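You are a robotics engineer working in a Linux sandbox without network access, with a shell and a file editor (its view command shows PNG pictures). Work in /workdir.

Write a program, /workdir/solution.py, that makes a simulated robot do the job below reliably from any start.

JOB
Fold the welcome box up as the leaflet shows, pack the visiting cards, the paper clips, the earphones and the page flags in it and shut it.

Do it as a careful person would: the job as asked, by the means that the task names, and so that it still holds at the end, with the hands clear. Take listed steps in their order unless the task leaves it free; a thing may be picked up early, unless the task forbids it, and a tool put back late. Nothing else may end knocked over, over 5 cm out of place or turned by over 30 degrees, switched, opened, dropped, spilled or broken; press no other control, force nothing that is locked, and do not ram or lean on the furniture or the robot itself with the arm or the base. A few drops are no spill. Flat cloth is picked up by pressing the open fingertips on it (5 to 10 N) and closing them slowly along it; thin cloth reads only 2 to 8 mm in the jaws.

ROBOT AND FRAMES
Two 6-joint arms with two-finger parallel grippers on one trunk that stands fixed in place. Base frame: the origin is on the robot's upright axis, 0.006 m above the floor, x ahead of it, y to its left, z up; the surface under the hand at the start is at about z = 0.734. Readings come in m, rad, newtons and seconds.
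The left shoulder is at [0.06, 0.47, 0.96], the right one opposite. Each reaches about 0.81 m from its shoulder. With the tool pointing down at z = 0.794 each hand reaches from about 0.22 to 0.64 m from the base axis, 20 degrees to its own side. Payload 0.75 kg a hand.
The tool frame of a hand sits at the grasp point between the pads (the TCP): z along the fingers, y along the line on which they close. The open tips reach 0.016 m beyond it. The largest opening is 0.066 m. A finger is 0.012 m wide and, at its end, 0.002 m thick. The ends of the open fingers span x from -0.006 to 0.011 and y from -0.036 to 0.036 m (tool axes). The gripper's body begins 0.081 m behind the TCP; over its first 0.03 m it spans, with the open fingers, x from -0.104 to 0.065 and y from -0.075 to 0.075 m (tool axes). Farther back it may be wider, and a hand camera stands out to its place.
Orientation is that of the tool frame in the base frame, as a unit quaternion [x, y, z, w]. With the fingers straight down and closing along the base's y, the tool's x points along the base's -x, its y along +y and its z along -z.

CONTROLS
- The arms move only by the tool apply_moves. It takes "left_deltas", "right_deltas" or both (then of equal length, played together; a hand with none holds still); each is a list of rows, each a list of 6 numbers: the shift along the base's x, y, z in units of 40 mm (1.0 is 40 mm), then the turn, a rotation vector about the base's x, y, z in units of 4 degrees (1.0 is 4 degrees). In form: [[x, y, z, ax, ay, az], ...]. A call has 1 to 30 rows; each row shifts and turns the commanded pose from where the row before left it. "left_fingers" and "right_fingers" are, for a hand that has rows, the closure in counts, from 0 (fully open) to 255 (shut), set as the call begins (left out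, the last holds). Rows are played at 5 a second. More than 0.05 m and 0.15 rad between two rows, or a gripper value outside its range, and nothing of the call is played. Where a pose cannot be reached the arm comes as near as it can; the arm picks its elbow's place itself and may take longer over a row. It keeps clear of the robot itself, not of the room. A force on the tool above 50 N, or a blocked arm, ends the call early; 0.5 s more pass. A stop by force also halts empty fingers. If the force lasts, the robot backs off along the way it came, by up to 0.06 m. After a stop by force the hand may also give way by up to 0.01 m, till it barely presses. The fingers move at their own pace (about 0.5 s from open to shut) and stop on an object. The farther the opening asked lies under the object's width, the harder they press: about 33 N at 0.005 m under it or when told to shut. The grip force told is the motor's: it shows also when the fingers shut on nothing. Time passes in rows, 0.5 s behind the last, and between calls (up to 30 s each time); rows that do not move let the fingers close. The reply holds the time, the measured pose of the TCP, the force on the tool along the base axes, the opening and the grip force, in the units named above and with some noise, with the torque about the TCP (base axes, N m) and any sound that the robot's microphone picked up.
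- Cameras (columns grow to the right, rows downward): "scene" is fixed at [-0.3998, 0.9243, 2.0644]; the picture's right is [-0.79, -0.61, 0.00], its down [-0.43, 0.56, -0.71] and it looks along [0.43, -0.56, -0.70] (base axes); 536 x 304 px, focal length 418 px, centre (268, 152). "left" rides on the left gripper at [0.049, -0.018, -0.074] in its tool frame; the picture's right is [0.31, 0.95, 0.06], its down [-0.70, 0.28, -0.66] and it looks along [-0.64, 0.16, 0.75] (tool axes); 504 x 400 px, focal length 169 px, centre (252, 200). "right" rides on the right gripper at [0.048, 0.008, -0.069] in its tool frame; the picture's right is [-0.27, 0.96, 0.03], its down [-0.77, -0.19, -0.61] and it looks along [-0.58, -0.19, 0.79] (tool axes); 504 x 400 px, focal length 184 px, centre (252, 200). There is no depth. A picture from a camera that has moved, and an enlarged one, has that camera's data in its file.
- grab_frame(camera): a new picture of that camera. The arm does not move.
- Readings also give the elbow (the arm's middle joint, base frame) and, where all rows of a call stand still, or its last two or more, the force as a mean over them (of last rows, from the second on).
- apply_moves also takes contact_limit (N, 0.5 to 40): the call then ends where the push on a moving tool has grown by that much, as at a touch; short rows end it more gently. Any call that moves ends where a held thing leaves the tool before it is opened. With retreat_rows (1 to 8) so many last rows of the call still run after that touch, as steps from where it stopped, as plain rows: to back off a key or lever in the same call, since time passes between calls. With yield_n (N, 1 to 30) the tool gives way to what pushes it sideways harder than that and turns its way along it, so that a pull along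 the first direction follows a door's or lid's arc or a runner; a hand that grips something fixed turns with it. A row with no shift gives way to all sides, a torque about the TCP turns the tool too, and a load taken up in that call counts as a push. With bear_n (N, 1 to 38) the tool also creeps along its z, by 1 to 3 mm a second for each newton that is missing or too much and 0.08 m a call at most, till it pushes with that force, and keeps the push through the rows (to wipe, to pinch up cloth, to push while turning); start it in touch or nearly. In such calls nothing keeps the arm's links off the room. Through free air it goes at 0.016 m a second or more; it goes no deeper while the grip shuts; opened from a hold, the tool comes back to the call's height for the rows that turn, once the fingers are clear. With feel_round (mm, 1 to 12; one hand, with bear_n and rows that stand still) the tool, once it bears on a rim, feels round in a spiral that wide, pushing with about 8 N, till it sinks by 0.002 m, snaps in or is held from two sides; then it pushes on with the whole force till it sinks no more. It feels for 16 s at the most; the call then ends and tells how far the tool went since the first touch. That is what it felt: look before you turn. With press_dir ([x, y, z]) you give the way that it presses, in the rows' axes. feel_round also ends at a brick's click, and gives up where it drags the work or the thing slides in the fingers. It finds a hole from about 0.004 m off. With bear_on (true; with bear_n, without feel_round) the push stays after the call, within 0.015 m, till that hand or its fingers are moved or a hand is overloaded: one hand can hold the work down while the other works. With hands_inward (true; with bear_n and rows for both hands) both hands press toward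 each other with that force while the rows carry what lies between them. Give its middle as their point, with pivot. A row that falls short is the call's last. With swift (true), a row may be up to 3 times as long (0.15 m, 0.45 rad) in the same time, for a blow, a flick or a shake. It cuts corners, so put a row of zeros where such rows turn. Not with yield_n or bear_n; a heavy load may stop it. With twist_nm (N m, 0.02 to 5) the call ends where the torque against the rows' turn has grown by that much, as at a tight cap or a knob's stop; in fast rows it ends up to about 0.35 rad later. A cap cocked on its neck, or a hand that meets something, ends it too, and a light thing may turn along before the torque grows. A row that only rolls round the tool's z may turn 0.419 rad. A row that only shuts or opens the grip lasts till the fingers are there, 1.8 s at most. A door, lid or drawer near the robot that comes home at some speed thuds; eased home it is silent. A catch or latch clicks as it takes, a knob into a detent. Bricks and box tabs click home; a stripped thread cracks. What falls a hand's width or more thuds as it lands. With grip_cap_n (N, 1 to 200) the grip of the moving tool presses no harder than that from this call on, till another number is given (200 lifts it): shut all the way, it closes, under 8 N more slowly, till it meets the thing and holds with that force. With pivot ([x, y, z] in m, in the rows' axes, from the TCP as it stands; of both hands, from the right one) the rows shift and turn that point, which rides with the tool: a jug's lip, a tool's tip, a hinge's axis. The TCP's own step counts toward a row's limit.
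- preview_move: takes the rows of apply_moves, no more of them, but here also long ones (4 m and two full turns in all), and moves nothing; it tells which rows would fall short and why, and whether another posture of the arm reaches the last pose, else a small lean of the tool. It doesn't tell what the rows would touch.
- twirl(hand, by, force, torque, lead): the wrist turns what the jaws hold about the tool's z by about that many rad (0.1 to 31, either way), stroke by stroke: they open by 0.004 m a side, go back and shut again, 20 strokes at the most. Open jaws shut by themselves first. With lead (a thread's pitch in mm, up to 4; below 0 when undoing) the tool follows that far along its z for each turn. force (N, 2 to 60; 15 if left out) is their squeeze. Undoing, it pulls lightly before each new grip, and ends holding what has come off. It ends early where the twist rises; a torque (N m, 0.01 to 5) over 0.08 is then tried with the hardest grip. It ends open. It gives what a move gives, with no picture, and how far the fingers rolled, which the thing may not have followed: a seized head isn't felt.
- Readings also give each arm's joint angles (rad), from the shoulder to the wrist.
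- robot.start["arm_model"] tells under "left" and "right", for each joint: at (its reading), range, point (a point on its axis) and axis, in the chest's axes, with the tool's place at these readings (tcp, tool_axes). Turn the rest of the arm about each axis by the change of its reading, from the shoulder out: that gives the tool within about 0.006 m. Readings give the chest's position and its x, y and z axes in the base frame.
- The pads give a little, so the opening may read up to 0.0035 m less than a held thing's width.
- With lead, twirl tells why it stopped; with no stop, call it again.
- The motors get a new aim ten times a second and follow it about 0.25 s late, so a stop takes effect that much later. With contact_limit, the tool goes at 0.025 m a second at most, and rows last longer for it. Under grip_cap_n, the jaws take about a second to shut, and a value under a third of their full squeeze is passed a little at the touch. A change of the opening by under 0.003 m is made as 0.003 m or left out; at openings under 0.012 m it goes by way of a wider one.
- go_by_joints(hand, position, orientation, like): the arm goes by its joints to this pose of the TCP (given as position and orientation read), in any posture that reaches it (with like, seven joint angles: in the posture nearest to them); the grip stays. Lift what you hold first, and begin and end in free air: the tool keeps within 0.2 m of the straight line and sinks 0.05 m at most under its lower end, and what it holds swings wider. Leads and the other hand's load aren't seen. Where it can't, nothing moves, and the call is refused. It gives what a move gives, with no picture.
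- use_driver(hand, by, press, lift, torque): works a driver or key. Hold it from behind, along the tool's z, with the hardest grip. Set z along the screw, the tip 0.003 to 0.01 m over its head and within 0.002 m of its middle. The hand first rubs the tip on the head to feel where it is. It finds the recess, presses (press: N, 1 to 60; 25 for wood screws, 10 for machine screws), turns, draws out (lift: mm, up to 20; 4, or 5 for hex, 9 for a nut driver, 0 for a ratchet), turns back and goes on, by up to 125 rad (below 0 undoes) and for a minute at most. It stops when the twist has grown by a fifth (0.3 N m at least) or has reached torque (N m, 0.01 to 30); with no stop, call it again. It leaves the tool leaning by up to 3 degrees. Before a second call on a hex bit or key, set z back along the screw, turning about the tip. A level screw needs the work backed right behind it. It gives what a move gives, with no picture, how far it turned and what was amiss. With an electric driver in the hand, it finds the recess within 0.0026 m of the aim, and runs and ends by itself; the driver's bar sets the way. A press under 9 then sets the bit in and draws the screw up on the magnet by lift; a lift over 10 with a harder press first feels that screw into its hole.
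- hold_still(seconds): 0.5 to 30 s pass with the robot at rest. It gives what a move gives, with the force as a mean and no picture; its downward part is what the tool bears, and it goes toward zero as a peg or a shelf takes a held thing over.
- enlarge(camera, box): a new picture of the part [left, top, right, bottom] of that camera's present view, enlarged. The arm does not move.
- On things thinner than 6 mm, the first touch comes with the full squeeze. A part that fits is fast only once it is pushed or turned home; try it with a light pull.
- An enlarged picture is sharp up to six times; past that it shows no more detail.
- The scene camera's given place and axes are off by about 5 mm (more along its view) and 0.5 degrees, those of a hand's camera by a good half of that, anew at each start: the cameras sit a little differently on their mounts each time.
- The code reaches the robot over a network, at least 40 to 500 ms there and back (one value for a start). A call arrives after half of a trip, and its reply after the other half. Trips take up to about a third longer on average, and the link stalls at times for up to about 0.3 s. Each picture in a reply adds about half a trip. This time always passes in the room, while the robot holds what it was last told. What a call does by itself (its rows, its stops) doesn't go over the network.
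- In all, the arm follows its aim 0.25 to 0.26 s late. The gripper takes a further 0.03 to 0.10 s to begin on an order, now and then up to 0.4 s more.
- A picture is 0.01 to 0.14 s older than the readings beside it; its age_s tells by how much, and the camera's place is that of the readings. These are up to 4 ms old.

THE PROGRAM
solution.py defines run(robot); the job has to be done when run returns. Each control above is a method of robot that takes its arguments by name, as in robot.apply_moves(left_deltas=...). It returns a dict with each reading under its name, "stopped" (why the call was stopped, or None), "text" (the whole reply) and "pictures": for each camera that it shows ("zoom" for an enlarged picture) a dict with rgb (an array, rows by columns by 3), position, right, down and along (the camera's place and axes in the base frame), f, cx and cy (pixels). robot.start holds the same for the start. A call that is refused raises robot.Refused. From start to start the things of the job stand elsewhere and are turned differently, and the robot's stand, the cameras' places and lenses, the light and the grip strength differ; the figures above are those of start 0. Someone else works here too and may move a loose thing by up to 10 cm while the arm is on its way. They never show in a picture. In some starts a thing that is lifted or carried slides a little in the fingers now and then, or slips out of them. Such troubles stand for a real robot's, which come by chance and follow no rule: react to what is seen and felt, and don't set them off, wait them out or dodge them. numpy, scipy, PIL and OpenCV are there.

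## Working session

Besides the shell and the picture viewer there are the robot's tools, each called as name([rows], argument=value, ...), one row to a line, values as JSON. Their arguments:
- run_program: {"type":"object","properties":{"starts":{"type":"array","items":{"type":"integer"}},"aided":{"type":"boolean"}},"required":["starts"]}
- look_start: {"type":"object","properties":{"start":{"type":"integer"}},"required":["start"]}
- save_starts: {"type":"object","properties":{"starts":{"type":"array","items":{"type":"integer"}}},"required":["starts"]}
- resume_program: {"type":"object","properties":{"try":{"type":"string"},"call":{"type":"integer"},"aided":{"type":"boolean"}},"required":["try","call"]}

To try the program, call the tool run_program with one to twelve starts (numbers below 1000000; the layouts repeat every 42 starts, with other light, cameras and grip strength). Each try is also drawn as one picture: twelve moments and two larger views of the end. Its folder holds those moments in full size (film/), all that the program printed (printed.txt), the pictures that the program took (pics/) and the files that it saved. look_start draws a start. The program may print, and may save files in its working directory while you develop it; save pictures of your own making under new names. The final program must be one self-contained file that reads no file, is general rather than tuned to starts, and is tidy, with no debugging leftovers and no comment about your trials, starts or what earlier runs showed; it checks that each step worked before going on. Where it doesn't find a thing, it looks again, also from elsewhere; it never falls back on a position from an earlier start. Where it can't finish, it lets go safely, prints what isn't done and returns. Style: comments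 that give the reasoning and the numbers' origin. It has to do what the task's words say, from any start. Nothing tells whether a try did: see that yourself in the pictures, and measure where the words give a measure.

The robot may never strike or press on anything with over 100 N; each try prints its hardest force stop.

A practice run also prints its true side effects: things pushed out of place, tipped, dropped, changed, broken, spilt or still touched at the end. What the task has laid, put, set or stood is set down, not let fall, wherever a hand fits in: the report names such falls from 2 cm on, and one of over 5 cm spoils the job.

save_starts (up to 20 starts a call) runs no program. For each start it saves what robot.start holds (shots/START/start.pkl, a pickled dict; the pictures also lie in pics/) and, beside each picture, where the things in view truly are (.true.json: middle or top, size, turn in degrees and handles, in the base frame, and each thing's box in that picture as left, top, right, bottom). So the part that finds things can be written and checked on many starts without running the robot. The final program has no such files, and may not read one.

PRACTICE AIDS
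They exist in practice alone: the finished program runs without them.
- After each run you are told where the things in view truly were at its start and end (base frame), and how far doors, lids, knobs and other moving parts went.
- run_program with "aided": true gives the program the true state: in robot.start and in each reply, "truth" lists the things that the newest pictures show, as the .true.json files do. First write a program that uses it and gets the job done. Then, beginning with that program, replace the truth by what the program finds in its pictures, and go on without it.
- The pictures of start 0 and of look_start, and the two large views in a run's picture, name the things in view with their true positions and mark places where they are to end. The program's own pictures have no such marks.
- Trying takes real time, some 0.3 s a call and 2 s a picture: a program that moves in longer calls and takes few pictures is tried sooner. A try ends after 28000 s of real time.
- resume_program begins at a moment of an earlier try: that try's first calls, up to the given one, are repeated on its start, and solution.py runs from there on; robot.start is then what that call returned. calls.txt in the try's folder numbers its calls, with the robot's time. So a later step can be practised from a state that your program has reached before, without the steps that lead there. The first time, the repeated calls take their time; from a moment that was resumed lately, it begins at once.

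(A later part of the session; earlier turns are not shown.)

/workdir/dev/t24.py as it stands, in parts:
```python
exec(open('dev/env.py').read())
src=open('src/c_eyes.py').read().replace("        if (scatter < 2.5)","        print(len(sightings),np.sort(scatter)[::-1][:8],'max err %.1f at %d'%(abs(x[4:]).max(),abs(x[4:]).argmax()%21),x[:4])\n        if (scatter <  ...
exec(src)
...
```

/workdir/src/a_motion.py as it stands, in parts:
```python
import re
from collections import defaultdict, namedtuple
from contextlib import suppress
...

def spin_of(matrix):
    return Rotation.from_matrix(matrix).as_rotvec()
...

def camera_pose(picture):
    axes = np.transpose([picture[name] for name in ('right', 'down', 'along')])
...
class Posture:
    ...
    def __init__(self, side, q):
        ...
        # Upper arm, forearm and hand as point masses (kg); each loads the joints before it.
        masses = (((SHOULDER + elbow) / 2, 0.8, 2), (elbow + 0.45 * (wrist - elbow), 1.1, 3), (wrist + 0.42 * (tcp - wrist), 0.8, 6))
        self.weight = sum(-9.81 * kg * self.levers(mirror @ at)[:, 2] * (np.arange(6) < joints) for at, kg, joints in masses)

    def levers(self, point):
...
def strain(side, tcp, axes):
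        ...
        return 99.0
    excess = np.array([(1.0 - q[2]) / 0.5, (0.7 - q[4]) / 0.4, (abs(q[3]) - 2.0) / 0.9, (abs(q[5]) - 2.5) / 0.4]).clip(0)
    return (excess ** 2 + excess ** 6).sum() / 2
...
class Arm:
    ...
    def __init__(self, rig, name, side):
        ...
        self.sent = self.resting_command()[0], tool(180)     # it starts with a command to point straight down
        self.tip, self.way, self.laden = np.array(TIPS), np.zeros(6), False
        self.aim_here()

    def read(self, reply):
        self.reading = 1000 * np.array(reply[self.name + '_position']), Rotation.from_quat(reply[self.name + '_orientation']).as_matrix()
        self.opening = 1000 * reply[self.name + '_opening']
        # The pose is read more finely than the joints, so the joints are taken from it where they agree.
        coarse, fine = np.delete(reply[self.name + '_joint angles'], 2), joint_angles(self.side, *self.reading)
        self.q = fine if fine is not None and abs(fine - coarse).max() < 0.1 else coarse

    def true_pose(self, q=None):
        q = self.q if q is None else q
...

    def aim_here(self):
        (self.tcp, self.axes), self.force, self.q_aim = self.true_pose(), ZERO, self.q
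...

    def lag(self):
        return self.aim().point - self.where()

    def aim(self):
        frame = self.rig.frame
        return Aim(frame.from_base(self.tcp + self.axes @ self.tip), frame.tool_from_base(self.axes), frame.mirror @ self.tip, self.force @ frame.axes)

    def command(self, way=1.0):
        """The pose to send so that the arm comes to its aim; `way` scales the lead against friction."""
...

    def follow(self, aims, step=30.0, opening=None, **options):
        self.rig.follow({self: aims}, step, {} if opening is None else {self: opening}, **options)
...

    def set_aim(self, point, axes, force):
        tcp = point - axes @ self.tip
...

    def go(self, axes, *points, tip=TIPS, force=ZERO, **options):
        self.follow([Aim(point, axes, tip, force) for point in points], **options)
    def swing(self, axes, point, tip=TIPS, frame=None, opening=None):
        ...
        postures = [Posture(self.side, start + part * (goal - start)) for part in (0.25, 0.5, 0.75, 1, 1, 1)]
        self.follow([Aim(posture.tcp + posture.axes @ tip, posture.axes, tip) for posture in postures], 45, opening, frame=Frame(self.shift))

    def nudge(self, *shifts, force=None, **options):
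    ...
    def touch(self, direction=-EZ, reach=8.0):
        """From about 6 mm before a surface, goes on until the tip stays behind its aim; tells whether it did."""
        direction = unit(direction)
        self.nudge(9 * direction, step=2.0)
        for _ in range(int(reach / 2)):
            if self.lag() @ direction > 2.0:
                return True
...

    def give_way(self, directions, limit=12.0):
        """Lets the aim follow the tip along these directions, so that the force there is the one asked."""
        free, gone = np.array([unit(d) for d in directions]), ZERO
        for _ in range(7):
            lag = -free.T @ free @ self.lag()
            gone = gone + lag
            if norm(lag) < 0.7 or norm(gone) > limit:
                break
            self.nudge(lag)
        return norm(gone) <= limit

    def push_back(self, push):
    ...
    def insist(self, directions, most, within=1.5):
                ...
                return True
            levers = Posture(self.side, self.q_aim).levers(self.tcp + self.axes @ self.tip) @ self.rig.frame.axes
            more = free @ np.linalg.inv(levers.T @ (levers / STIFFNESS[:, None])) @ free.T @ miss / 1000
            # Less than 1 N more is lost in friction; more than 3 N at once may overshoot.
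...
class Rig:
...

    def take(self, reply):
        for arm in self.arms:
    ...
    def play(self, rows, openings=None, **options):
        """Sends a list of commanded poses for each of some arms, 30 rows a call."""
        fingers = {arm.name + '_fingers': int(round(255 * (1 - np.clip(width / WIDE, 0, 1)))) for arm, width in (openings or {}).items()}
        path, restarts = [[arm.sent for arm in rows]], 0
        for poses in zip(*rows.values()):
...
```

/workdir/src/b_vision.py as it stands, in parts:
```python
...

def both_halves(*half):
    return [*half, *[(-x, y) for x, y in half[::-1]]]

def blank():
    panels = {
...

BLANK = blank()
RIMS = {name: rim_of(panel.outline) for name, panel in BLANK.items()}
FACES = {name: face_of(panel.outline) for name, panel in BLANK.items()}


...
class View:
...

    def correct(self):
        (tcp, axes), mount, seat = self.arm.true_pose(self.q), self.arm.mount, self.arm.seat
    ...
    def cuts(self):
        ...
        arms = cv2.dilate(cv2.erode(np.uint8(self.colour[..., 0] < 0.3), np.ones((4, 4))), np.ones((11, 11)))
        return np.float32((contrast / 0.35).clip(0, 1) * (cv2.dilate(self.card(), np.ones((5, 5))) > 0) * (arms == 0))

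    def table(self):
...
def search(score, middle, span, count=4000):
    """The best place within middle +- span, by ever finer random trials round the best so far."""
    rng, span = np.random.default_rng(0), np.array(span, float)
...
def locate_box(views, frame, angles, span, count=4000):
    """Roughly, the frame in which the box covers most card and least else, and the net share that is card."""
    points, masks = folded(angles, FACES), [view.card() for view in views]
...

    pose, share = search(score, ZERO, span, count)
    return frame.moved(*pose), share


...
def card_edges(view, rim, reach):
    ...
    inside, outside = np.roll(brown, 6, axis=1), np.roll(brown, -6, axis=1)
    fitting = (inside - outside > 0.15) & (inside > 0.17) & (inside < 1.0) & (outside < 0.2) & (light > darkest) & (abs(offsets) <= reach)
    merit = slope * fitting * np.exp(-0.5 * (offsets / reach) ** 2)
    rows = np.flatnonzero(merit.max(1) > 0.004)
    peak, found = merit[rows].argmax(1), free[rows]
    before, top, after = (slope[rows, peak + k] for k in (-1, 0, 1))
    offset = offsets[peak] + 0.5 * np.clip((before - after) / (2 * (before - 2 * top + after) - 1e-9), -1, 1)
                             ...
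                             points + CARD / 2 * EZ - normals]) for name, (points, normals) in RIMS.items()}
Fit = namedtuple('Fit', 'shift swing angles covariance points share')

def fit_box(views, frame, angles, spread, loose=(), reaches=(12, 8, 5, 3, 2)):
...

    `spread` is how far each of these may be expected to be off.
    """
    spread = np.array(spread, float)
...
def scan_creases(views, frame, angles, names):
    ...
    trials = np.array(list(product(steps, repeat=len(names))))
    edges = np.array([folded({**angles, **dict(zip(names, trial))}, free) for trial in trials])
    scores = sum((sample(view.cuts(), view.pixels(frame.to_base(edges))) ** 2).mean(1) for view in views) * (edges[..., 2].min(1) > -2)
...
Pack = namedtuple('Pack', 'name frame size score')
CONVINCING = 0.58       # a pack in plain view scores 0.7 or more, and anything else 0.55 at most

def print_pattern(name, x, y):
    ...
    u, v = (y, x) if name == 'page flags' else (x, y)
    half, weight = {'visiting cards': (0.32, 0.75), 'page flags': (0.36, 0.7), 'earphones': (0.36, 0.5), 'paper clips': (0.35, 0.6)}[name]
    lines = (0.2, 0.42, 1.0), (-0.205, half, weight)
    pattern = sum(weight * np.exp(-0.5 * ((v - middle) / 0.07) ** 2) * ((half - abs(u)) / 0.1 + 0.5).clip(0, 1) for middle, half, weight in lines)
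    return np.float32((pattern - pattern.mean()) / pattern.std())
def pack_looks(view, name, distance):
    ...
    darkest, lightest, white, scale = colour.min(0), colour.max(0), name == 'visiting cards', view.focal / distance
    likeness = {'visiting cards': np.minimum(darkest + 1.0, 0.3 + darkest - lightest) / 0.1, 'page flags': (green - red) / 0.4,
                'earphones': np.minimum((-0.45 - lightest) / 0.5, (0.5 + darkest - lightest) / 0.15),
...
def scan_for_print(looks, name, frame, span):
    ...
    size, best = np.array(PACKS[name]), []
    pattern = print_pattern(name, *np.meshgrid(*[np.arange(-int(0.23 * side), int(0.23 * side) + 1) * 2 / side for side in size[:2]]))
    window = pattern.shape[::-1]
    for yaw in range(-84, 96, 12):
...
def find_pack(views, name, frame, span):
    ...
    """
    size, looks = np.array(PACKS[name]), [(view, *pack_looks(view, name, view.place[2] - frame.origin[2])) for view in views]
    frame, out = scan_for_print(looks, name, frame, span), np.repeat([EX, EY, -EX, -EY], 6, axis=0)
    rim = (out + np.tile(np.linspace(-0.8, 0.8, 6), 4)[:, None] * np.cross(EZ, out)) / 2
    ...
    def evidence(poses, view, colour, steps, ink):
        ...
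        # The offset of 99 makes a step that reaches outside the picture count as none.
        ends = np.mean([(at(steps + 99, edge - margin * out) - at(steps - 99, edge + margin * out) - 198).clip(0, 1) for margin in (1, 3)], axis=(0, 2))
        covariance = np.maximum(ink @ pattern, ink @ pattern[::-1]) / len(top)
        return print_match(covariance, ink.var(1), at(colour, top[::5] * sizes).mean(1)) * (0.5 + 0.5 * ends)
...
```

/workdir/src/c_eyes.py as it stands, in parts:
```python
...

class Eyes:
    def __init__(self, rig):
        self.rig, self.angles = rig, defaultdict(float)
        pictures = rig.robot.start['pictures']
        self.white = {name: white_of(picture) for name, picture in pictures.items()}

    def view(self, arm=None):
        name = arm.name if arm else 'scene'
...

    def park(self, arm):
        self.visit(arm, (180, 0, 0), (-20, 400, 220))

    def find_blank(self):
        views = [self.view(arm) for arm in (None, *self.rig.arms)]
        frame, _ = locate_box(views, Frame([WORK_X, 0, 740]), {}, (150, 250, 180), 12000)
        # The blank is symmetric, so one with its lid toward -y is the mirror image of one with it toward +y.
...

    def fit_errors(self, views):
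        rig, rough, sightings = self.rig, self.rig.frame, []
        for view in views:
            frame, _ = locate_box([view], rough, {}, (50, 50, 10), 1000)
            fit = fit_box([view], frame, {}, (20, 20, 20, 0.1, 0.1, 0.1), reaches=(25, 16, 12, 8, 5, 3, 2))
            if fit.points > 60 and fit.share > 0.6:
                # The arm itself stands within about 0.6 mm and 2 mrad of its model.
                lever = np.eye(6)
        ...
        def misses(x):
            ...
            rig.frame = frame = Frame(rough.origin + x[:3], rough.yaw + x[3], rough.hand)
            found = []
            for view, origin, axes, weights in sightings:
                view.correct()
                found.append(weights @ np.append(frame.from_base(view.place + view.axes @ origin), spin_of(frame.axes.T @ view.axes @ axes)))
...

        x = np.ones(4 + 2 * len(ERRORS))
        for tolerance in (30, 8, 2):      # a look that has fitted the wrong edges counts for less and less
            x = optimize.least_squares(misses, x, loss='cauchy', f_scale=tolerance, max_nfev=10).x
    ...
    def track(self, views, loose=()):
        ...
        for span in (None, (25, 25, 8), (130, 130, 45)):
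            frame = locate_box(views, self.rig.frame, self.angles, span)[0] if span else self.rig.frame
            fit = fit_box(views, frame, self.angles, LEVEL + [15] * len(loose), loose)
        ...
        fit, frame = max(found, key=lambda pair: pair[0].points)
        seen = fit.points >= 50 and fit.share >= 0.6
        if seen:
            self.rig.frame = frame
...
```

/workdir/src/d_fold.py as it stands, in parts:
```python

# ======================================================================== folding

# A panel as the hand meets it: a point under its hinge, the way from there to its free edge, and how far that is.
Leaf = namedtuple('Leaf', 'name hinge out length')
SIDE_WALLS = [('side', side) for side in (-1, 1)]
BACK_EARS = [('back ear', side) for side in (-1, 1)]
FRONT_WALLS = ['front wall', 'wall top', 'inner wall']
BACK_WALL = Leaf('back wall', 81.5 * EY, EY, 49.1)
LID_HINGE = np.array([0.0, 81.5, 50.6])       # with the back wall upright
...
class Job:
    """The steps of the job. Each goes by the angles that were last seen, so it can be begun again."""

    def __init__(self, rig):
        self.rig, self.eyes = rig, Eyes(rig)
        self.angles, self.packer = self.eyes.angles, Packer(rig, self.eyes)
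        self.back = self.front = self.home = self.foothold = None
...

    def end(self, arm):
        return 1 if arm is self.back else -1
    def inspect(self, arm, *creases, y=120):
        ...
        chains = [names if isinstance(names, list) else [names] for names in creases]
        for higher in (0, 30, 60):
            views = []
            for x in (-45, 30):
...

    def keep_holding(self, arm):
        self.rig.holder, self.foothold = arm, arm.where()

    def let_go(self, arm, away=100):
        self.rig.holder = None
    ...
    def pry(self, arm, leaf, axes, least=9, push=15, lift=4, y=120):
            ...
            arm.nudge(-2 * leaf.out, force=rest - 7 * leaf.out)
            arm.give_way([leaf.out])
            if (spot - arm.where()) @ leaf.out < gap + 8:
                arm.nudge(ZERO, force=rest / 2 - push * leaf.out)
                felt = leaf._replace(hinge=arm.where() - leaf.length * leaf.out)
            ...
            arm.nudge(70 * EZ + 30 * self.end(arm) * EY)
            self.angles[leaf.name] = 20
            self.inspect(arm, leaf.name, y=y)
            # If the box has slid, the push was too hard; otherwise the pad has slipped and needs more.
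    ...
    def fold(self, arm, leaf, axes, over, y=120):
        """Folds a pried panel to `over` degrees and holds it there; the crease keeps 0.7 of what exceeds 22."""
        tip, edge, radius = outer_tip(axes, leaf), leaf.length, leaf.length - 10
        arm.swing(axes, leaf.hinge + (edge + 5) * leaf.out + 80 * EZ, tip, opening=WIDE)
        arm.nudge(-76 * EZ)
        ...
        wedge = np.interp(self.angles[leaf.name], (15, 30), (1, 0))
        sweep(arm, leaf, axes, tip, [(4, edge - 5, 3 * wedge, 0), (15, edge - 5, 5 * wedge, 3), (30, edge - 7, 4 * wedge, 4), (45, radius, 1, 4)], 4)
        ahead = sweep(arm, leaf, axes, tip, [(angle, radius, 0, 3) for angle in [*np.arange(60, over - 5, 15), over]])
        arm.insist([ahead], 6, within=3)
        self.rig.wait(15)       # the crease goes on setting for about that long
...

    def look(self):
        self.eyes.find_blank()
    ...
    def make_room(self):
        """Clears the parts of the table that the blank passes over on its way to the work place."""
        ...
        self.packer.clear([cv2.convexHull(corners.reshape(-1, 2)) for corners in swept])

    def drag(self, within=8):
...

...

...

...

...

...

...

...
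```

```bash
cd /workdir && cat dev/env.py; cat dev/t19.py | head -20; nproc
```

```text
import sys,glob,pickle,json,time;sys.path.insert(0,'/workdir/dev')
exec(''.join(open(f).read() for f in sorted(glob.glob('/workdir/src/*.py'))))
from PIL import Image
from util import truth
np.set_printoptions(precision=1,suppress=True,linewidth=200)
def true_frame(th):
    loc={'lid':(0,207.2),'left lid wing':(-100.8,210.3),'right lid wing':(100.8,210.3),'lid flap':(0,303.6),'back wall':(0,106.1),'left back ear':(-111,105.7),'right back ear':(111,105.7),'left front ear':(-111,-107.5),'right front ear':(111,-107.5),'inner wall':(0,-161.8),'front wall':(0,-106.3),'wall top':(0,-134.2)}
    A=np.array([v for k,v in loc.items() if 'welcome box '+k in th]);B=1000*np.array([th['welcome box '+k]['centre'][:2] for k in loc if 'welcome box '+k in th])
    a=A-A.mean(0);b=B-B.mean(0);ang=np.degrees(np.arctan2((a[:,0]*b[:,1]-a[:,1]*b[:,0]).sum(),(a*b).sum()));t=th['welcome box']
    return Frame(np.r_[B.mean(0)-turn(EZ,ang)[:2,:2]@A.mean(0),1000*(t['centre'][2]+sum(t['foot_top_z']))/3-1.5],ang)
def overlay(view,*sets,k=1):
    im=cv2.resize(np.uint8(np.clip(view.colour*170,0,255)),None,fx=k,fy=k)
    for P,c in zip(sets,[(0,0,255),(255,0,0),(0,255,0)]):
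        for u,v in (view.pixels(P)[view.depth(P)>10]+.5)*k-.5:
            if abs(u)+abs(v)<5000: cv2.circle(im,(int(round(u)),int(round(v))),1,c,-1)
    return im
def sheet(ims,cols,scale=1,f='pics/m.png'):
    h=max(i.shape[0] for i in ims);w=max(i.shape[1] for i in ims);ims=[np.pad(i,((0,h-i.shape[0]),(0,w-i.shape[1]),(0,0))) for i in ims];ims+=[ims[0]*0]*(-len(ims)%cols)
    Image.fromarray(cv2.resize(np.vstack([np.hstack(ims[i:i+cols]) for i in range(0,len(ims),cols)]),None,fx=scale,fy=scale,interpolation=cv2.INTER_AREA)).save('/workdir/'+f)
import io
class _U(pickle.Unpickler):
    def persistent_load(u,n): return None if n=='spy' else globals()[n]
def thaw(b): return _U(io.BytesIO(b)).load()
def records(run,who=''):
    d=glob.glob('/workdir/runs/%s*'%run)[0];out=[]
    F=sorted(glob.glob(d+'/pics/*.png'),key=lambda f:int(f.split('/')[-1].split('_')[0]));A=pickle.load(open(d+'/state.pkl','rb'))[1];F=F[-len(A):]
    for i,r in enumerate(A):
        if who not in r['caller']: continue
        (cam,p),=r['reply']['pictures'].items();f=[F[i]]
        if not f: continue
        p['rgb']=np.array(Image.open(f[0]).convert('RGB'));r['cam']=cam;r['pic']=p;r['job']=j=thaw(r['job'])
        arm={a.name:a for a in j.rig.arms}.get(cam);r['view']=View(p,j.eyes.white.get(cam,j.eyes.white['scene']),arm);out.append(r)
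    return out
exec(open('dev/pk.py').read())
T=[d for d in DATA if d['kind']=='take' and d['run']!='072_start8']; O=[]
for a,b in zip(T,T[1:]):
    if a['run']!=b['run'] or b['n']-a['n']!=2: continue
    V=[load(a),load(b)]
    name=min(b['truth'],key=lambda k:norm((tframe(b,k)[0].origin-V[1].place)[:2]))
    f,s=tframe(b,name)
    if norm((f.origin-V[1].place)[:2])>130: continue
    if name=='page flags': f=f.moved(0,0,90)
    p,l=(find_pack(v,name,f.moved(4,-3,5),(20,20)) for v in (V,V[1:]))
    O.append((p.score,l.score,norm(p.frame.origin-l.frame.origin),*f.from_base(p.frame.origin)[:2],p.frame.yaw-f.yaw))
    if O[-1][2]>2 or p.score<.72 or abs(O[-1][5])>3: print(a['run'],a['n'],name,np.round(O[-1],2).tolist())
print(len(O),np.percentile(O,[0,50,100],axis=0).round(2).tolist())
2
```

```bash
cd /workdir && cat > dev/t25.py <<'EOF'
exec(open('dev/env.py').read())
# tracking error with and without the front wall's creases left loose
for run in sys.argv[1:]:
    R=[r for r in records(run,'inspect') if 25<r['ang'].get('FW',0)<70 and r['job'].angles['front wall']>30]
    for a,b in zip(R,R[1:]):
        if b['n']-a['n']!=2 or a['cam']!=b['cam']: continue
        j=b['job']; f0=j.rig.frame; c=1000*np.array(b['th']['welcome box']['centre']); o=[]
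        for loose in ([],FRONT_WALLS):
            j.rig.frame=f0; t=time.time(); s=j.eyes.track([a['view'],b['view']],loose); o.append('%s %s %.1fs'%(s,((j.rig.frame.origin-c)@f0.axes)[:2],time.time()-t))
        print(run,b['n'],a['cam'],[(round(j.angles[n]),round(b['ang'][k])) for n,k in zip(FRONT_WALLS,('FW','WT','IW'))],*o,flush=True)
EOF
timeout 560 python3 dev/t25.py 081 082 075_start11 078_start3 078_start49 078_start56 078_start11 2>&1 | cut -c1-170
```

```text
081 411 right [(45, 54), (45, 53), (45, 55)] True [6.4 6.1] 1.1s True [5.9 1.2] 1.1s
081 416 left [(45, 54), (45, 53), (45, 55)] True [ 6.1 -0.1] 1.2s True [ 5.9 -0.2] 1.1s
081 432 right [(45, 53), (45, 53), (45, 55)] True [6.  7.7] 1.1s True [5.8 2.4] 1.1s
082 355 right [(45, 54), (45, 39), (45, 12)] True [-2.4  6. ] 1.1s True [-1.2  2.6] 1.0s
082 360 left [(45, 54), (45, 39), (45, 12)] True [-0.4  0.8] 0.9s True [-0.2  0.8] 0.9s
082 374 right [(45, 54), (45, 39), (45, 12)] True [-0.2  7.8] 1.1s True [-0.3  3.3] 1.0s
075_start11 288 right [(52, 53), (23, 34), (5, 3)] True [-2.  13.8] 0.9s True [-1.2  7.1] 0.9s
075_start11 293 left [(60, 53), (23, 34), (5, 3)] True [-0.3  8.4] 1.0s True [-0.3  8.3] 0.9s
075_start11 333 right [(45, 28), (45, 57), (45, 3)] True [-3.6  8.6] 0.9s True [-3.1  8.9] 1.0s
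075_start11 338 left [(45, 28), (45, 57), (45, 3)] True [-0.2  7.6] 0.9s True [-0.3  7.6] 1.0s
078_start3 380 right [(52, 54), (23, 27), (5, 1)] True [6.5 6.8] 1.0s True [6.4 3.4] 1.0s
078_start3 385 left [(55, 54), (23, 27), (5, 1)] True [7. 2.] 1.0s True [7.1 2. ] 1.0s
078_start3 399 right [(55, 54), (23, 27), (5, 1)] True [7.2 2.6] 1.0s True [7.3 3.2] 1.0s
078_start49 361 left [(52, 54), (23, 26), (5, 2)] True [-3.   1.4] 1.0s True [-2.9  0.1] 1.0s
078_start49 366 right [(53, 54), (23, 26), (5, 2)] True [-2.8 -1.4] 1.0s True [-2.7 -1.3] 1.0s
078_start49 380 left [(53, 53), (23, 26), (5, 2)] True [-3.4 -0.6] 0.9s True [-3.5  0.4] 1.0s
078_start56 393 right [(52, 55), (23, 16), (5, 1)] True [-0.8 -5.1] 1.0s True [-0.6 -1.2] 1.0s
078_start56 398 left [(49, 55), (23, 16), (5, 1)] True [-0.8 -0.9] 1.0s True [-0.6 -0.9] 1.0s
078_start56 413 right [(49, 54), (23, 16), (5, 1)] True [-0.2 -1.4] 1.0s True [-0.2 -0.1] 1.0s
078_start11 281 right [(52, 54), (23, 22), (5, 1)] True [-0.2  6.8] 1.0s True [-0.2  7.5] 1.0s
078_start11 286 left [(51, 54), (23, 22), (5, 1)] True [0.3 7.5] 1.0s True [0.1 7.5] 1.0s
078_start11 300 right [(51, 53), (23, 22), (5, 1)] True [0.8 5.9] 1.0s True [0.7 7.9] 1.0s
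```

```bash
cd /workdir && cp -r src src_old82 && cat > dev/astdiff.py <<'EOF'
# usage: astdiff.py OLDDIR  -> which functions differ from src/, comments and docstrings aside
import ast,glob,sys
def defs(d):
    t=ast.parse(''.join(open(f).read() for f in sorted(glob.glob(d+'/*.py')))); o={}
    for n in ast.walk(t):
        if isinstance(n,(ast.Module,ast.ClassDef,ast.FunctionDef)) and ast.get_docstring(n) is not None: n.body=n.body[1:]
    for n in t.body:
        for m,p in ([(m,n.name+'.') for m in n.body] if isinstance(n,ast.ClassDef) else [(n,'')]):
            o[p+getattr(m,'name',ast.unparse(m)[:30])]=ast.unparse(m)
    return o
a,b=defs(sys.argv[1]),defs('src')
print('changed:',[k for k in a if k in b and a[k]!=b[k]],'gone:',[k for k in a if k not in b],'new:',[k for k in b if k not in a])
EOF
cat > /tmp/ed.py <<'EOF'
exec(open('dev/sub.py').read())
def doc(f,*pairs):
    for head,text in zip(pairs[::2],pairs[1::2]):
        ind=' '*(len(head)-len(head.lstrip())+4)
        sub(f,'\n'+head+'\n','\n'+head+'\n'+ind+'"""'+text+'"""\n')
A='src/a_motion.py'
sub(A,'import re\n','''"""Folds the welcome box, packs the four things in it and shuts it.

The hands' cameras find the flat blank, which then serves as the target for calibrating both arms.
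Packs that are in the way are set aside, and the blank is slid to where both hands reach all of it.
The creases are made in the leaflet's order, one hand holding the box while the other folds. Card
springs back, so each crease is bent well past its place, held, and then measured in a picture.
The back wall is laid down once more while the lid's wings and flap are creased against the table.
The packs go in side by side, and the lid is kept shut by its flap, tucked behind the front wall.
"""
import re
''',
'''        points = (np''' if 0 else '''        self.tip, self.way, self.laden = np.array(TIPS), np.zeros(6), False
''','''        # `way` is the direction in which each joint last went, and `laden` whether the fingers hold something.
        self.tip, self.way, self.laden = np.array(TIPS), np.zeros(6), False
''',
'''    excess = np.array([(1.0 - q[2])''','''    # For elbow, wrist and the two rolls: the angle from which it gets awkward, and how much farther it can go.
    excess = np.array([(1.0 - q[2])''',
'''        # The pose is read more finely than the joints, so the joints are taken from it where they agree.
''','''        # The pose is read more finely than the joints, so the joints are taken from it where they agree.
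        # The third of the seven angles is always zero.
''',
'''        """From about 6 mm before a surface, goes on until the tip stays behind its aim; tells whether it did."""
''','''        """From about 6 mm before a surface, goes on until the tip stays behind its aim; tells whether it did.

        The force readings are too rough for this, but in free air the tip follows within about 1 mm.
        """
''',
'''        """Lets the aim follow the tip along these directions, so that the force there is the one asked."""
        free, gone = np.array([unit(d) for d in directions]), ZERO
        for _ in range(7):
            lag = -free.T @ free @ self.lag()
            gone = gone + lag
            if norm(lag) < 0.7 or norm(gone) > limit:
                break
            self.nudge(lag)
        return norm(gone) <= limit
''','''        """Lets the aim follow the tip along a direction, by `limit` at most, so that the force there is the one asked."""
        gone = 0.0
        for _ in range(7):
            lead = -self.lag() @ direction
            gone += lead
            if abs(lead) < 0.7 or abs(gone) > limit:        # 0.7 mm is an encoder step at the tip
                break
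            self.nudge(lead * direction)
''','def give_way(self, directions, limit=12.0)','def give_way(self, direction, limit=12.0)',
'''            levers = Posture(self.side, self.q_aim).levers(self.tcp + self.axes @ self.tip) @ self.rig.frame.axes
''','''            # The missing force is the miss times the arm's stiffness at the tip.
            levers = Posture(self.side, self.q_aim).levers(self.tcp + self.axes @ self.tip) @ self.rig.frame.axes
''',
'''        """Sends a list of commanded poses for each of some arms, 30 rows a call."""
        fingers = {arm.name + '_fingers': int(round(255 * (1 - np.clip(width / WIDE, 0, 1)))) for arm, width in (openings or {}).items()}
''','''        """Sends a list of commanded poses for each of some arms, 30 rows a call, in units of 40 mm and 4 degrees.

        Rows count from the last command, so `Arm.sent` has to follow that also when a call ends early.
        """
        fingers = {arm.name + '_fingers': int(round(255 * (1 - np.clip(width / WIDE, 0, 1))))
                   for arm, width in (openings or {}).items()}
''',
'''        masses = (((SHOULDER + elbow) / 2, 0.8, 2), (elbow + 0.45 * (wrist - elbow), 1.1, 3), (wrist + 0.42 * (tcp - wrist), 0.8, 6))
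''','''        masses = (((SHOULDER + elbow) / 2, 0.8, 2), (elbow + 0.45 * (wrist - elbow), 1.1, 3),
                  (wrist + 0.42 * (tcp - wrist), 0.8, 6))
''',
'''        return Aim(frame.from_base(self.tcp + self.axes @ self.tip), frame.tool_from_base(self.axes), frame.mirror @ self.tip, self.force @ frame.axes)
''','''        return Aim(frame.from_base(self.tcp + self.axes @ self.tip), frame.tool_from_base(self.axes),
                   frame.mirror @ self.tip, self.force @ frame.axes)
''',
'''        self.follow([Aim(posture.tcp + posture.axes @ tip, posture.axes, tip) for posture in postures], 45, opening, frame=Frame(self.shift))
''','''        aims = [Aim(posture.tcp + posture.axes @ tip, posture.axes, tip) for posture in postures]
        self.follow(aims, 45, opening, frame=Frame(self.shift))
''')
doc(A,'def spin_of(matrix):','The rotation vector (rad) of a matrix.',
'def camera_pose(picture):',"A camera's place and axes, as they are read.",
'    def read(self, reply):','Takes over the pose, the joint angles and the opening from a reply.',
'    def true_pose(self, q=None):','Where the tool truly is at these readings of the joints, or at the present ones.',
'    def aim_here(self):','Makes the pose that the arm has got to its aim, with no force.',
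'    def lag(self):','The way from the tip to its aim.',
'    def aim(self):',"The present aim, in the box's frame.",
'    def follow(self, aims, step=30.0, opening=None, **options):','Goes straight from aim to aim, `step` mm a row at most; the fingers go to `opening` at once.',
'    def set_aim(self, point, axes, force):','Aims the tip at a point of the base frame; `q_aim` is what the joints will read there.',
'    def go(self, axes, *points, tip=TIPS, force=ZERO, **options):','Follows aims that differ only in their points.',
'    def take(self, reply):','Notes the readings and the sounds of a reply.')

B='src/b_vision.py'
sub(B,'''BLANK = blank()
''','''BLANK = blank()
SIDE_WALLS, FRONT_EARS, BACK_EARS = ([(kind, side) for side in (-1, 1)] for kind in ('side', 'front ear', 'back ear'))
FRONT_WALLS = ['front wall', 'wall top', 'inner wall']
''',
'''    """Roughly, the frame in which the box covers most card and least else, and the net share that is card."""''',
'''    """Roughly, the frame within `span` (x, y, yaw) of `frame` in which the box covers most card and least else."""''',
'''    pose, share = search(score, ZERO, span, count)
    return frame.moved(*pose), share
''','''    return frame.moved(*search(score, ZERO, span, count)[0])
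''',
'''    """The best place within middle +- span, by ever finer random trials round the best so far."""''',
'''    """The best place within middle +- span and its score, by ever finer random samples round the best so far."""''',
'''    fitting = (inside - outside > 0.15) & (inside > 0.17) & (inside < 1.0) & (outside < 0.2) & (light > darkest) & (abs(offsets) <= reach)
''','''    # Brown inside and grey outside, by the limits of View.card(); what is redder than 1.0 is a pack.
    fitting = ((inside - outside > 0.15) & (inside > 0.17) & (inside < 1.0) & (outside < 0.2)
               & (light > darkest) & (abs(offsets) <= reach))
''',
'''    before, top, after = (slope''','''    # A parabola through the steepest sample and its neighbours places the edge between the samples.
    before, top, after = (slope''',
'''Fit = namedtuple(''','''# `points` is how many edge points lie on the fitted silhouette, and `share` what part they are of all that were found.
Fit = namedtuple(''',
'''    `spread` is how far each of these may be expected to be off.
''','''    `spread` is how far each of these may be expected to be off, and `reaches` how far (mm) each round looks for edges.
''',
'''    likeness = {''','''    # The cards' pack is white, the flags' green, the earphones' black and the clips' red.
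    likeness = {''',
'''    half, weight = {'visiting cards': (0.32, 0.75), 'page flags': (0.36, 0.7), 'earphones': (0.36, 0.5), 'paper clips': (0.35, 0.6)}[name]
''','''    half, weight = {'visiting cards': (0.32, 0.75), 'page flags': (0.36, 0.7),
                    'earphones': (0.36, 0.5), 'paper clips': (0.35, 0.6)}[name]
''',
'''.clip(0, 1) for middle, half, weight in lines)''','''.clip(0, 1)
                  for middle, half, weight in lines)''',
'''    pattern = print_pattern(name, *np.meshgrid(*[np.arange(-int(0.23 * side), int(0.23 * side) + 1) * 2 / side for side in size[:2]]))
''','''    # 0.23 steps for each mm of a side make the pattern end just inside the rim.
    grid = [np.arange(-int(0.23 * side), int(0.23 * side) + 1) * 2 / side for side in size[:2]]
    pattern = print_pattern(name, *np.meshgrid(*grid))
''',
''' - 198).clip(0, 1) for margin in (1, 3)], axis=(0, 2))''',''' - 198).clip(0, 1)
                        for margin in (1, 3)], axis=(0, 2))''',
'''    size, looks = np.array(PACKS[name]), [(view, *pack_looks(view, name, view.place[2] - frame.origin[2])) for view in views]
''','''    size = np.array(PACKS[name])
    looks = [(view, *pack_looks(view, name, view.place[2] - frame.origin[2])) for view in views]
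''',
'''CONVINCING = 0.58       # a pack in plain view scores 0.7 or more, and anything else 0.55 at most''',
'''CONVINCING = 0.58       # a pack in plain view scores 0.7 or more, and a block of its colour 0.55 at most''')
s=open(B).read().replace('trials','samples').replace('for trial in','for bends in').replace('zip(names, trial)','zip(names, bends)'); open(B,'w').write(s)
doc(B,'def both_halves(*half):','A symmetric outline from its half at +x.',
'def blank():','All panels, each after its parent; one of a pair is named with its side.',
'    def correct(self):',"Places a hand's camera by the arm's present calibration.")

C='src/c_eyes.py'
sub(C,'frame, _ = locate_box(views, Frame([WORK_X, 0, 740]), {}, (150, 250, 180), 12000)','''# The task gives the table's height to 1 cm, which will do until calibrate() has measured it.
        frame = locate_box(views, Frame([WORK_X, 0, 740]), {}, (150, 250, 180), 12000)''',
'frame, _ = locate_box([view]','frame = locate_box([view]','self.angles, span)[0] if span','self.angles, span) if span',
'''        found = []
        for span in (None, (25, 25, 8), (130, 130, 45)):
''','''        if 20 < self.angles['front wall'] < 80:     # till the raised wall is locked, all three of its creases have play
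            loose = list(dict.fromkeys([*loose, *FRONT_WALLS]))
        found = []
        for span in (None, (25, 25, 8), (130, 130, 45)):        # it has stayed, crept, or been moved by someone
''',
'''        seen = fit.points >= 50 and fit.share >= 0.6
''','''        seen = fit.points >= 50 and fit.share >= 0.6        # 50 points are 250 mm of edge, more than any one side has
''',
'''            if fit.points > 60 and fit.share > 0.6:
''','''            if fit.points > 60 and fit.share > 0.6:       # enough of the outline to fix all six freedoms
''',
'''        x = np.ones(4 + 2 * len(ERRORS))
''','''        x = np.ones(4 + 2 * len(ERRORS))       # the blank's shift and yaw, then both arms' errors in units of ERRORS
''')
doc(C,'    def view(self, arm=None):',"A new picture from this arm's camera, or from the fixed one.",
'    def park(self, arm):',"Takes an arm to its own side, out of the other's way and higher than the standing lid.",
'    def find_blank(self):','Finds the flat blank roughly, with all three cameras, and makes its frame the one to work in.',
'    def fit_errors(self, views):','Finds the errors under which all these looks put the blank in one and the same place.')
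sub(C,'class Eyes:\n','class Eyes:\n    """Keeps the box\'s frame, and the `angles` of its creases, up to date from pictures."""\n\n')
sub('src/d_fold.py','''SIDE_WALLS = [('side', side) for side in (-1, 1)]
BACK_EARS = [('back ear', side) for side in (-1, 1)]
FRONT_WALLS = ['front wall', 'wall top', 'inner wall']
''','',"[('front ear', -1), ('front ear', 1)]",'FRONT_EARS','arm.give_way([leaf.out])','arm.give_way(leaf.out)','arm.give_way([wall.out])','arm.give_way(wall.out)')
EOF
python3 /tmp/ed.py && python3 dev/astdiff.py src_old82; grep -n "give_way" src/*.py; sed -n '/^def doc/,/^A=/p' /tmp/ed.py | head -4 >> dev/sub.py
```

```text
changed: ['Arm.swing', 'Arm.give_way', 'search', 'locate_box', 'scan_creases', 'scan_for_print', 'find_pack', 'Eyes.find_blank', 'Eyes.fit_errors', 'Eyes.track', 'Job.pry', 'Job.roll_and_press', 'Job.raise_back_wall'] gone: ["SIDE_WALLS = [('side', side) f", "BACK_EARS = [('back ear', side"] new: ['SIDE_WALLS, FRONT_EARS, BACK_E']
src/a_motion.py:354:    def give_way(self, direction, limit=12.0):
src/d_fold.py:117:            arm.give_way(leaf.out)
src/d_fold.py:495:                arm.give_way(wall.out)
```

```bash
cd /workdir && cat > /tmp/ed.py <<'EOF'
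exec(open('dev/sub.py').read())
D='src/d_fold.py'
sub(D,'''# ======================================================================== folding
''','''# ======================================================================== folding
# All places are in the box's frame and follow from the creases in BLANK: the side walls stand at x = +-86.5,
# the front and back wall at y = -+81.5, and all are about 50 high. Ways through free air pass 30 mm or more
# over them. The hands lean toward their own sides, as far as it takes to keep their 150 mm wide rails apart.
''',
'''    """The steps of the job. Each goes by the angles that were last seen, so it can be begun again."""
''','''    """The steps of the job. Each goes by the angles that were last seen, so it can be begun again.

    `back` is the arm at the lid's end of the blank, `front` the other one, and `home` the work place.
    """
''',
'''        for higher in (0, 30, 60):
''','''        for higher in (0, 30, 60):      # the other hand may hide too much, so there are two places at three heights
''',
'''            if (spot - arm.where()) @ leaf.out < gap + 8:
''','''            if (spot - arm.where()) @ leaf.out < gap + 8:       # else the tip has gone over the edge
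''',
'''            self.angles[leaf.name] = 20
''','''            self.angles[leaf.name] = 20     # here and below, the expected angle is the first guess for the look
''',
'''        tip, edge, radius = outer_tip(axes, leaf), leaf.length, leaf.length - 10
''','''        # Pushing 10 mm inside the free edge, the tip does not slip off it when the box creeps.
        tip, edge, radius = outer_tip(axes, leaf), leaf.length, leaf.length - 10
''',
'''        sweep(arm, leaf, axes, tip, [(4, edge - 5, 3 * wedge, 0), (15, edge - 5, 5 * wedge, 3), (30, edge - 7, 4 * wedge, 4), (45, radius, 1, 4)], 4)
''','''        sweep(arm, leaf, axes, tip, [(4, edge - 5, 3 * wedge, 0), (15, edge - 5, 5 * wedge, 3),
                                     (30, edge - 7, 4 * wedge, 4), (45, radius, 1, 4)], 4)
''',
'''the crease keeps 0.7 of what exceeds 22."""''','''the crease keeps 0.7 of what exceeds some 20."""''',
'''        swept = [np.float32([frame.to_base(panel.outline)[:, :2] for frame in (self.rig.frame, self.home)]) for panel in BLANK.values()]
''','''        swept = [np.float32([frame.to_base(panel.outline)[:, :2] for frame in (self.rig.frame, self.home)])
                 for panel in BLANK.values()]
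''',
'''                with suppress(Trouble):     # if the blank slips out, the look afterwards shows where it lies
                    arm.follow([Aim(frame.to_base(held + 5 * EZ), frame.tool_to_base(axes), low_corner(axes)) for frame in way], 5, frame=Frame())
''','''                # 5 mm up, the fingertips are clear of the table.
                aims = [Aim(frame.to_base(held + 5 * EZ), frame.tool_to_base(axes), low_corner(axes)) for frame in way]
                with suppress(Trouble):     # if the blank slips out, the look afterwards shows where it lies
                    arm.follow(aims, 5, frame=Frame())
''',
'''        grips = [(Leaf(('side', side), np.array([86.5 * side, 55, 0]), side * EX, 49.3), tool(90, 10 * side, 23 + 13 * side)) for side in (-1, 1)]
''','''        grips = [(Leaf(('side', side), np.array([86.5 * side, 55, 0]), side * EX, 49.3), tool(90, 10 * side, 23 + 13 * side))
                 for side in (-1, 1)]
''',
'''        def station(angle, radius, height, across=15):
            return Aim((side * (90 - radius * sin(angle)), end * (78 + radius * cos(angle)), height), axes(angle), (3, across * side * end, 16))
''','''        def station(angle, radius, height, across=15):
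            point = side * (90 - radius * sin(angle)), end * (78 + radius * cos(angle)), height
            return Aim(point, axes(angle), (3, across * side * end, 16))
''',
'''        arm.follow([station(angle, 44 + angle / 22''','''        # The side wall leans out, so the ear rises as it comes in, and the finger has to rise with it.
        arm.follow([station(angle, 44 + angle / 22''',
'''        """The ears have to rest about square: one that stands out comes down on its wall and jams it."""''',
'''        """Folds the ears till they rest within 9 degrees of square: one that stands out comes down on its wall and jams it."""''',
'''            sweep(arm, Leaf('front wall', np.array([ROLL_X, -81.6, 0.0]), -EY, 102.7), axes, TIPS, [(2, 98, 2, 0), (15, 96, 3, 2), (30, 91, 2, 2)])
''','''            walls = Leaf('front wall', np.array([ROLL_X, -81.6, 0.0]), -EY, 102.7)
            sweep(arm, walls, axes, TIPS, [(2, 98, 2, 0), (15, 96, 3, 2), (30, 91, 2, 2)])
''',
'''        arm, axes, flank = self.back, tool(90, 0, 58), (22.4, 0, -29)
''','''        arm, axes, flank = self.back, tool(90, 0, 58), (22.4, 0, -29)       # the fingers' edge, 45 mm from their tips
''',
'''            for down in range(10, 28, 3):
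''','''            for down in range(10, 28, 3):       # no harder than it takes to wedge the fingers down over both walls
''',
'''            for angle in (2, 6, 9, 2):
''','''            # Rocking shears the inner wall up, so that its tabs scrape on over the base. They are over
            # their slots once the jaws are as near as the three layers of card, and those lie about y = -78.4.
            for angle in (2, 6, 9, 2):
''',
'''        """The back hand presses on the inner wall's top with the middle of its fingertips' 12 mm edge, square to that edge."""
''','''        """The back hand presses on the wall's top with the middle of its fingertips' 12 mm edge, square to that edge."""
''',
'''        self.bear_on_wall(36)
''','''        self.bear_on_wall(36)       # a tab clicks as it enters; this pushes it home, well short of the robot's 50 N stop
''',
'''            self.release_wall(WIDE)     # a wall that springs out would wedge itself between narrower fingers
''','''            self.release_wall(WIDE)     # a wall that springs out would wedge itself between narrower fingers
        if not self.tabs_are_in():
            raise Trouble('the tabs have not clicked into their slots')
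''',
'''        for _ in until(self.tabs_are_in, [1], 'the tabs have not clicked into their slots'):
''','''        if not self.tabs_are_in():
''',
'''        self.front.follow([rocked(tilt) for tilt in (10, 20, 28)], 5)
''','''        self.front.follow([rocked(tilt) for tilt in (10, 20, 28)], 5)       # that lifts the flap's edge by 190 mm
''',
'''                sweep(arm, felt, axes, tip, [(angle, wall.length, push * (1 - angle / 150), 5) for angle in (10, 25, 40, 55, 70)], 4)
''','''                sweep(arm, felt, axes, tip, [(angle, wall.length, push * (1 - angle / 150), 5) for angle in range(10, 71, 15)], 4)
''',
'''        arm.go(axes, (-112, 100, 210), (-105, 100, 160), (-100, 150, 155), (-95, 190, 130), (-60, 220, 100), (0, 165, 65), (0, 112, 45), step=15)
''','''        # The fingers come in beside the lid and push it back, and then get onto the back wall.
        arm.go(axes, (-112, 100, 210), (-105, 100, 160), (-100, 150, 155), (-95, 190, 130),
               (-60, 220, 100), (0, 165, 65), (0, 112, 45), step=15)
''',
'''        # because it is its spring against the front wall that keeps the lid shut.
''','''        # because it is its spring against the front wall that keeps the lid shut. Each panel is
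        # listed with the hand's axes, the bend that leaves it so, and the least that will do.
''',
'''        panels = [(Leaf(('wing', side), np.array([82.0 * side, 248, 0]), side * EX, 41.3), tool(270, 10 * side, 18 + 6 * side), 151, 80)
                  for side in (1, -1)] + [(Leaf('flap', 283.5 * EY, EY, 42), tool(180, 0, 14), 118, 58)]
''','''        panels = [(Leaf(('wing', side), np.array([82.0 * side, 248, 0]), side * EX, 41.3),
                   tool(270, 10 * side, 18 + 6 * side), 151, 80) for side in (1, -1)]
        panels.append((Leaf('flap', 283.5 * EY, EY, 42), tool(180, 0, 14), 118, 58))
''',
'''                    self.pry(arm, wing._replace(hinge=wing.hinge - 52 * EY), axes, 9 + more, y=350)      # in line with that hold
''','''                    in_line_with_hold = wing._replace(hinge=wing.hinge - 52 * EY)
                    self.pry(arm, in_line_with_hold, axes, 9 + more, y=350)
''',
'''        front.go(FLAP_HAND, LID_HINGE + 147 * line, tip=FOREMOST, step=4)
''','''        front.go(FLAP_HAND, LID_HINGE + 147 * line, tip=FOREMOST, step=4)       # the wall's inside is 155 mm from the hinge
''',
'''        def is_shut():
            return self.angles['back wall'] > 80 and''','''        def is_shut():
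            """The lid lies level, within the error of the look; one that is not held springs up by 40 degrees or more."""
            return self.angles['back wall'] > 75 and''',
'''                    front.go(FLAP_HAND, (0, -85, 115), (0, -53, 110), tip=FOREMOST, step=15)
''','''                    # The front hand comes round the lid's edge and presses the lid home, 20 mm behind it.
                    front.go(FLAP_HAND, (0, -85, 115), (0, -53, 110), tip=FOREMOST, step=15)
''',
'''        steps = [('find the blank', self.look), ('make room for it', self.make_room), ('slide it to the work place', self.drag),
                 ('fold the sides up', self.fold_sides), ('fold the ears in', self.fold_ears),
                 ('fold the front wall up', self.raise_front_wall), ('lock its tabs', self.lock_front_wall), ('fold the back wall up', self.fold_back_wall),
                 ("fold the lid's wings and flap", self.fold_lid_panels), ('stand the lid up', self.stand_lid_up),
                 ('pack the four things', self.pack), ('shut the lid', self.shut)]
''','''        steps = [('find the blank', self.look),
                 ('make room for it', self.make_room),
                 ('slide it to the work place', self.drag),
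                 ('fold the sides up', self.fold_sides),
                 ('fold the ears in', self.fold_ears),
                 ('fold the front wall up', self.raise_front_wall),
                 ('lock its tabs', self.lock_front_wall),
                 ('fold the back wall up', self.fold_back_wall),
                 ("fold the lid's wings and flap", self.fold_lid_panels),
                 ('stand the lid up', self.stand_lid_up),
                 ('pack the four things', self.pack),
                 ('shut the lid', self.shut)]
''')
doc(D,'    def end(self, arm):',"The sign of y at this arm's end of the box.",
'    def keep_holding(self, arm):',"From now on this arm answers the other's pushes, and every look checks that it is still in its place.",
'    def let_go(self, arm, away=100):','Eases the hold, rises, and draws back by `away` toward its own side.',
'    def look(self):','Finds the blank, calibrates on it, and gives each arm the end that is nearer to it.',
'    def fold_sides(self):','Pries both sides off the table and folds them in. They rest at about 77 degrees; 64 will do for the ears.',
'    def hold_for_ears(self, arm):','The other hand holds the base down while this one folds the ears at its end.',
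'    def raise_front_wall(self):',"Pries the blank's front end up, gets the fingers under it and creases the wall, which then rests at about 52 degrees.",
'    def pinch_walls(self):','Slides the fingers down over the rolled wall and pinches the inner wall against the outer one.',
'    def tabs_are_in(self):','Each of the two tabs clicks as it enters its slot, where no camera sees it.',
'    def roll_and_press(self):','With the sides held upright by the back ears, rolls the inner wall over the front ears and presses its tabs in.',
'    def lock_front_wall(self):','Locks the double wall, unless its tabs are in already: rolling a locked wall would only shove the box about.',
'    def release_wall(self, opening=36):','The front hand opens and rises off the wall.',
'    def raise_back_wall(self, gripped=False):','Gets the back hand behind the wall and pushes it upright against the ears; it then rests at about 40 degrees.',
'    def fold_lid_panels(self):','Creases the wings and the flap, with the lid held flat on the table.',
'    def stand_lid_up(self):','Raises the back wall again and slides the tray back to where both hands reach into it.',
'    def pack(self):','Puts the packs in one by one and looks into the box after each; six moves are needed, the rest are spare.',
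'    def shut(self):','The back hand brings the lid down while the front hand tucks the flap in; then both let go and look.',
'    def attempt(self, step):','Does a step, three times at most, standing clear and looking anew after any trouble; tells whether it worked.',
'    def do(self):','Goes through the steps for as long as they work, and ends with both hands clear.')

E='src/e_pack.py'
sub(E,'''class Packer:
    def __init__(self, rig, eyes):
        self.rig, self.eyes, self.views, self.guesses = rig, eyes, [], {}
        self.slots, self.empty, self.fetched, self.pushed = [], [], {}, set()
''','''class Packer:
    """Finds the four packs and moves them, out of the blank's way or into the box."""

    def __init__(self, rig, eyes):
        self.rig, self.eyes = rig, eyes
        self.views, self.guesses = [], {}           # the last survey's pictures, and where each pack may be
        self.slots, self.empty = [], []             # the packs' places in the box, and those still to be filled
        self.fetched, self.pushed = {}, set()       # the size of what was brought to a slot, and the slots pushed back
''',
'''    return strain(arm.side, tcp + 40 * EZ, axes)''','''    # 20 mm of room is ample, and of two grips that are otherwise alike the more upright one is better.
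    return strain(arm.side, tcp + 40 * EZ, axes)''',
'''            seen = [find_pack([view], name, Frame([view.place[0] + 110, across * view.arm.side, self.rig.frame.origin[2]]), (170, 260))
                    for view in self.views]
''','''            seen = [find_pack([view], name, middle, (170, 260)) for view, middle in zip(self.views, middles)]
''',
'''        for name in names:
            seen =''','''        # From this height a camera shows the print well over 340 by 520 mm, whose middle is 110 mm ahead of it.
        middles = [Frame([view.place[0] + 110, across * view.arm.side, self.rig.frame.origin[2]]) for view in self.views]
        for name in names:
            seen =''',
'''        """The arm, the grip and the goal (either way round) that suit best, after their discomfort."""''',
'''        """The least discomfort with which a pack gets to one of the goals (either way round), and the arm, grip and goal for it."""''',
'''        sweeps = [350, 350, 120, 420, 250]
''','''        sweeps = [350, 350, 120, 420, 250]      # if it is not where it was: how far out on both sides to look for it anew
''',
'''        arm.go(axes, PAD_HEIGHT + 28 * EZ, tip=PADS, frame=pack.frame, opening=pack.size[1] + 16)
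''','''        # 28 mm up, the fingertips are 10 mm over the highest pack.
        arm.go(axes, PAD_HEIGHT + 28 * EZ, tip=PADS, frame=pack.frame, opening=pack.size[1] + 16)
''',
'''        legs = [lambda: arm.follow(up, 10), lambda: arm.swing(over[0].axes, over[0].point, PADS), lambda: arm.follow(over, 15),
                aim_anew, lambda: arm.follow([over[-1], down[0]], 15), lambda: arm.settle(1.2), lambda: arm.follow(down, 4)]
''','''        legs = [lambda: arm.follow(up, 10),
                lambda: arm.swing(over[0].axes, over[0].point, PADS),
                lambda: arm.follow(over, 15),
                aim_anew,
                lambda: arm.follow([over[-1], down[0]], 15),
                lambda: arm.settle(1.2),
                lambda: arm.follow(down, 4)]
''',
'''            up = [start._replace(point=start.point + 40 * EZ), Aim(np.append(start.point[:2], over[0].point[2]), turn(EY, -lean) @ start.axes, PADS)]
''','''            up = [start._replace(point=start.point + 40 * EZ),
                  Aim(np.append(start.point[:2], over[0].point[2]), turn(EY, -lean) @ start.axes, PADS)]
''',
'''        arm.release(arm.opening + 4)
''','''        arm.release(arm.opening + 4)        # any wider, and a finger would shove the wall or the next pack
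''',
'''        if len(legs) < 5:
''','''        if len(legs) < 5:       # it has gone along `over`, so it leaves by the same way
''',
'''            patch = np.array([(x, y, 0) for x in np.linspace(-0.5, 0.5, 15) for y in np.linspace(-0.5, 0.5, 15)]) * (pack.size + [30, 40, 0])
            spots = []
            for spot in (Frame([x, side * y, pack.frame.origin[2]], yaw) for x in range(340, 621, 20) for y in range(290, 431, 20) for yaw in (0, 90)):
                bare = np.max([sample(mask, view.pixels(spot.to_base(patch))[None]) for view, mask in zip(self.views, masks)], axis=0).mean()
                spots.append((20 * (1 - bare) + max(40 - gap(spot, pack.size), 0) / 8 + norm(spot.origin - pack.frame.origin) / 1000, spot))
''','''            patch = np.array([(x, y, 0) for x, y in product(np.linspace(-0.5, 0.5, 15), repeat=2)]) * (pack.size + [30, 40, 0])
            spots = []
            for x, y, yaw in product(range(340, 621, 20), range(290, 431, 20), (0, 90)):        # the arm's easy reach
                spot = Frame([x, side * y, pack.frame.origin[2]], yaw)
                bare = np.max([sample(mask, view.pixels(spot.to_base(patch))[None]) for view, mask in zip(self.views, masks)], axis=0)
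                # Bare table counts most, then 40 mm of room to the zones, and a short way least.
                cost = 20 * (1 - bare.mean()) + max(40 - gap(spot, pack.size), 0) / 8 + norm(spot.origin - pack.frame.origin) / 1000
                spots.append((cost, spot))
''',
'''            wide = x + 5 * slot.side        # it comes down clear of its neighbour
''','''            wide = x + 5 * slot.side        # it comes down clear of its neighbour
            # The way ends 2 mm too low, so that the pack is sure to stand before it is let go.
''',
'''            options.append((sum(self.plan(packs[slot.name], [self.goal_in(slot, packs[slot.name].size)])[0] for slot in slots), slots))
''','''            cost = sum(self.plan(packs[slot.name], [self.goal_in(slot, packs[slot.name].size)])[0] for slot in slots)
            options.append((cost, slots))
''')
doc(E,'    def goal_in(self, slot, size):','The frame of a pack in its slot.')
EOF
python3 /tmp/ed.py && python3 dev/astdiff.py src_old82; cat src/*.py | awk 'length>132' | wc -l;  cat src/*.py | awk 'length>136' | cut -c1-100; python3 -m pyflakes <(cat src/*.py) 2>&1 | head; cp dev/e_do.py dev/e1.py; sh mk.sh 3
```

```text
changed: ['Arm.swing', 'Arm.give_way', 'search', 'locate_box', 'scan_creases', 'scan_for_print', 'find_pack', 'Eyes.find_blank', 'Eyes.fit_errors', 'Eyes.track', 'Job.pry', 'Job.drag', 'Job.fold_ear', 'Job.raise_front_wall', 'Job.roll_and_press', 'Job.lock_front_wall', 'Job.raise_back_wall', 'Job.fold_lid_panels', 'Job.shut', 'Packer.__init__', 'Packer.survey', 'Packer.clear', 'Packer.arrange'] gone: ["SIDE_WALLS = [('side', side) f", "BACK_EARS = [('back ear', side"] new: ['SIDE_WALLS, FRONT_EARS, BACK_E']
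11
        self.reading = 1000 * np.array(reply[self.name + '_position']), Rotation.from_quat(reply[sel
    profile = sum(sample(view.colour, (expected + k * along)[free, None] + offsets[:, None] * across
                found.append(weights @ np.append(frame.from_base(view.place + view.axes @ origin), s
        for guess in (*scan_creases(views, frame, self.angles, names), {name: self.angles[name] for 
        self.angles.update(options[np.argmax([card_covered(views, frame, angles) * 0.997 ** rank for
                arm.swing(tool(180, 0, (14 + higher / 6) * self.end(arm)), (x, (y + higher) * self.e
python3.13: No module named pyflakes
WARN 106 fold_sides.fold hands 8 table 15 platform 95 [-64, 55, 32] [0, -52, 3]
```

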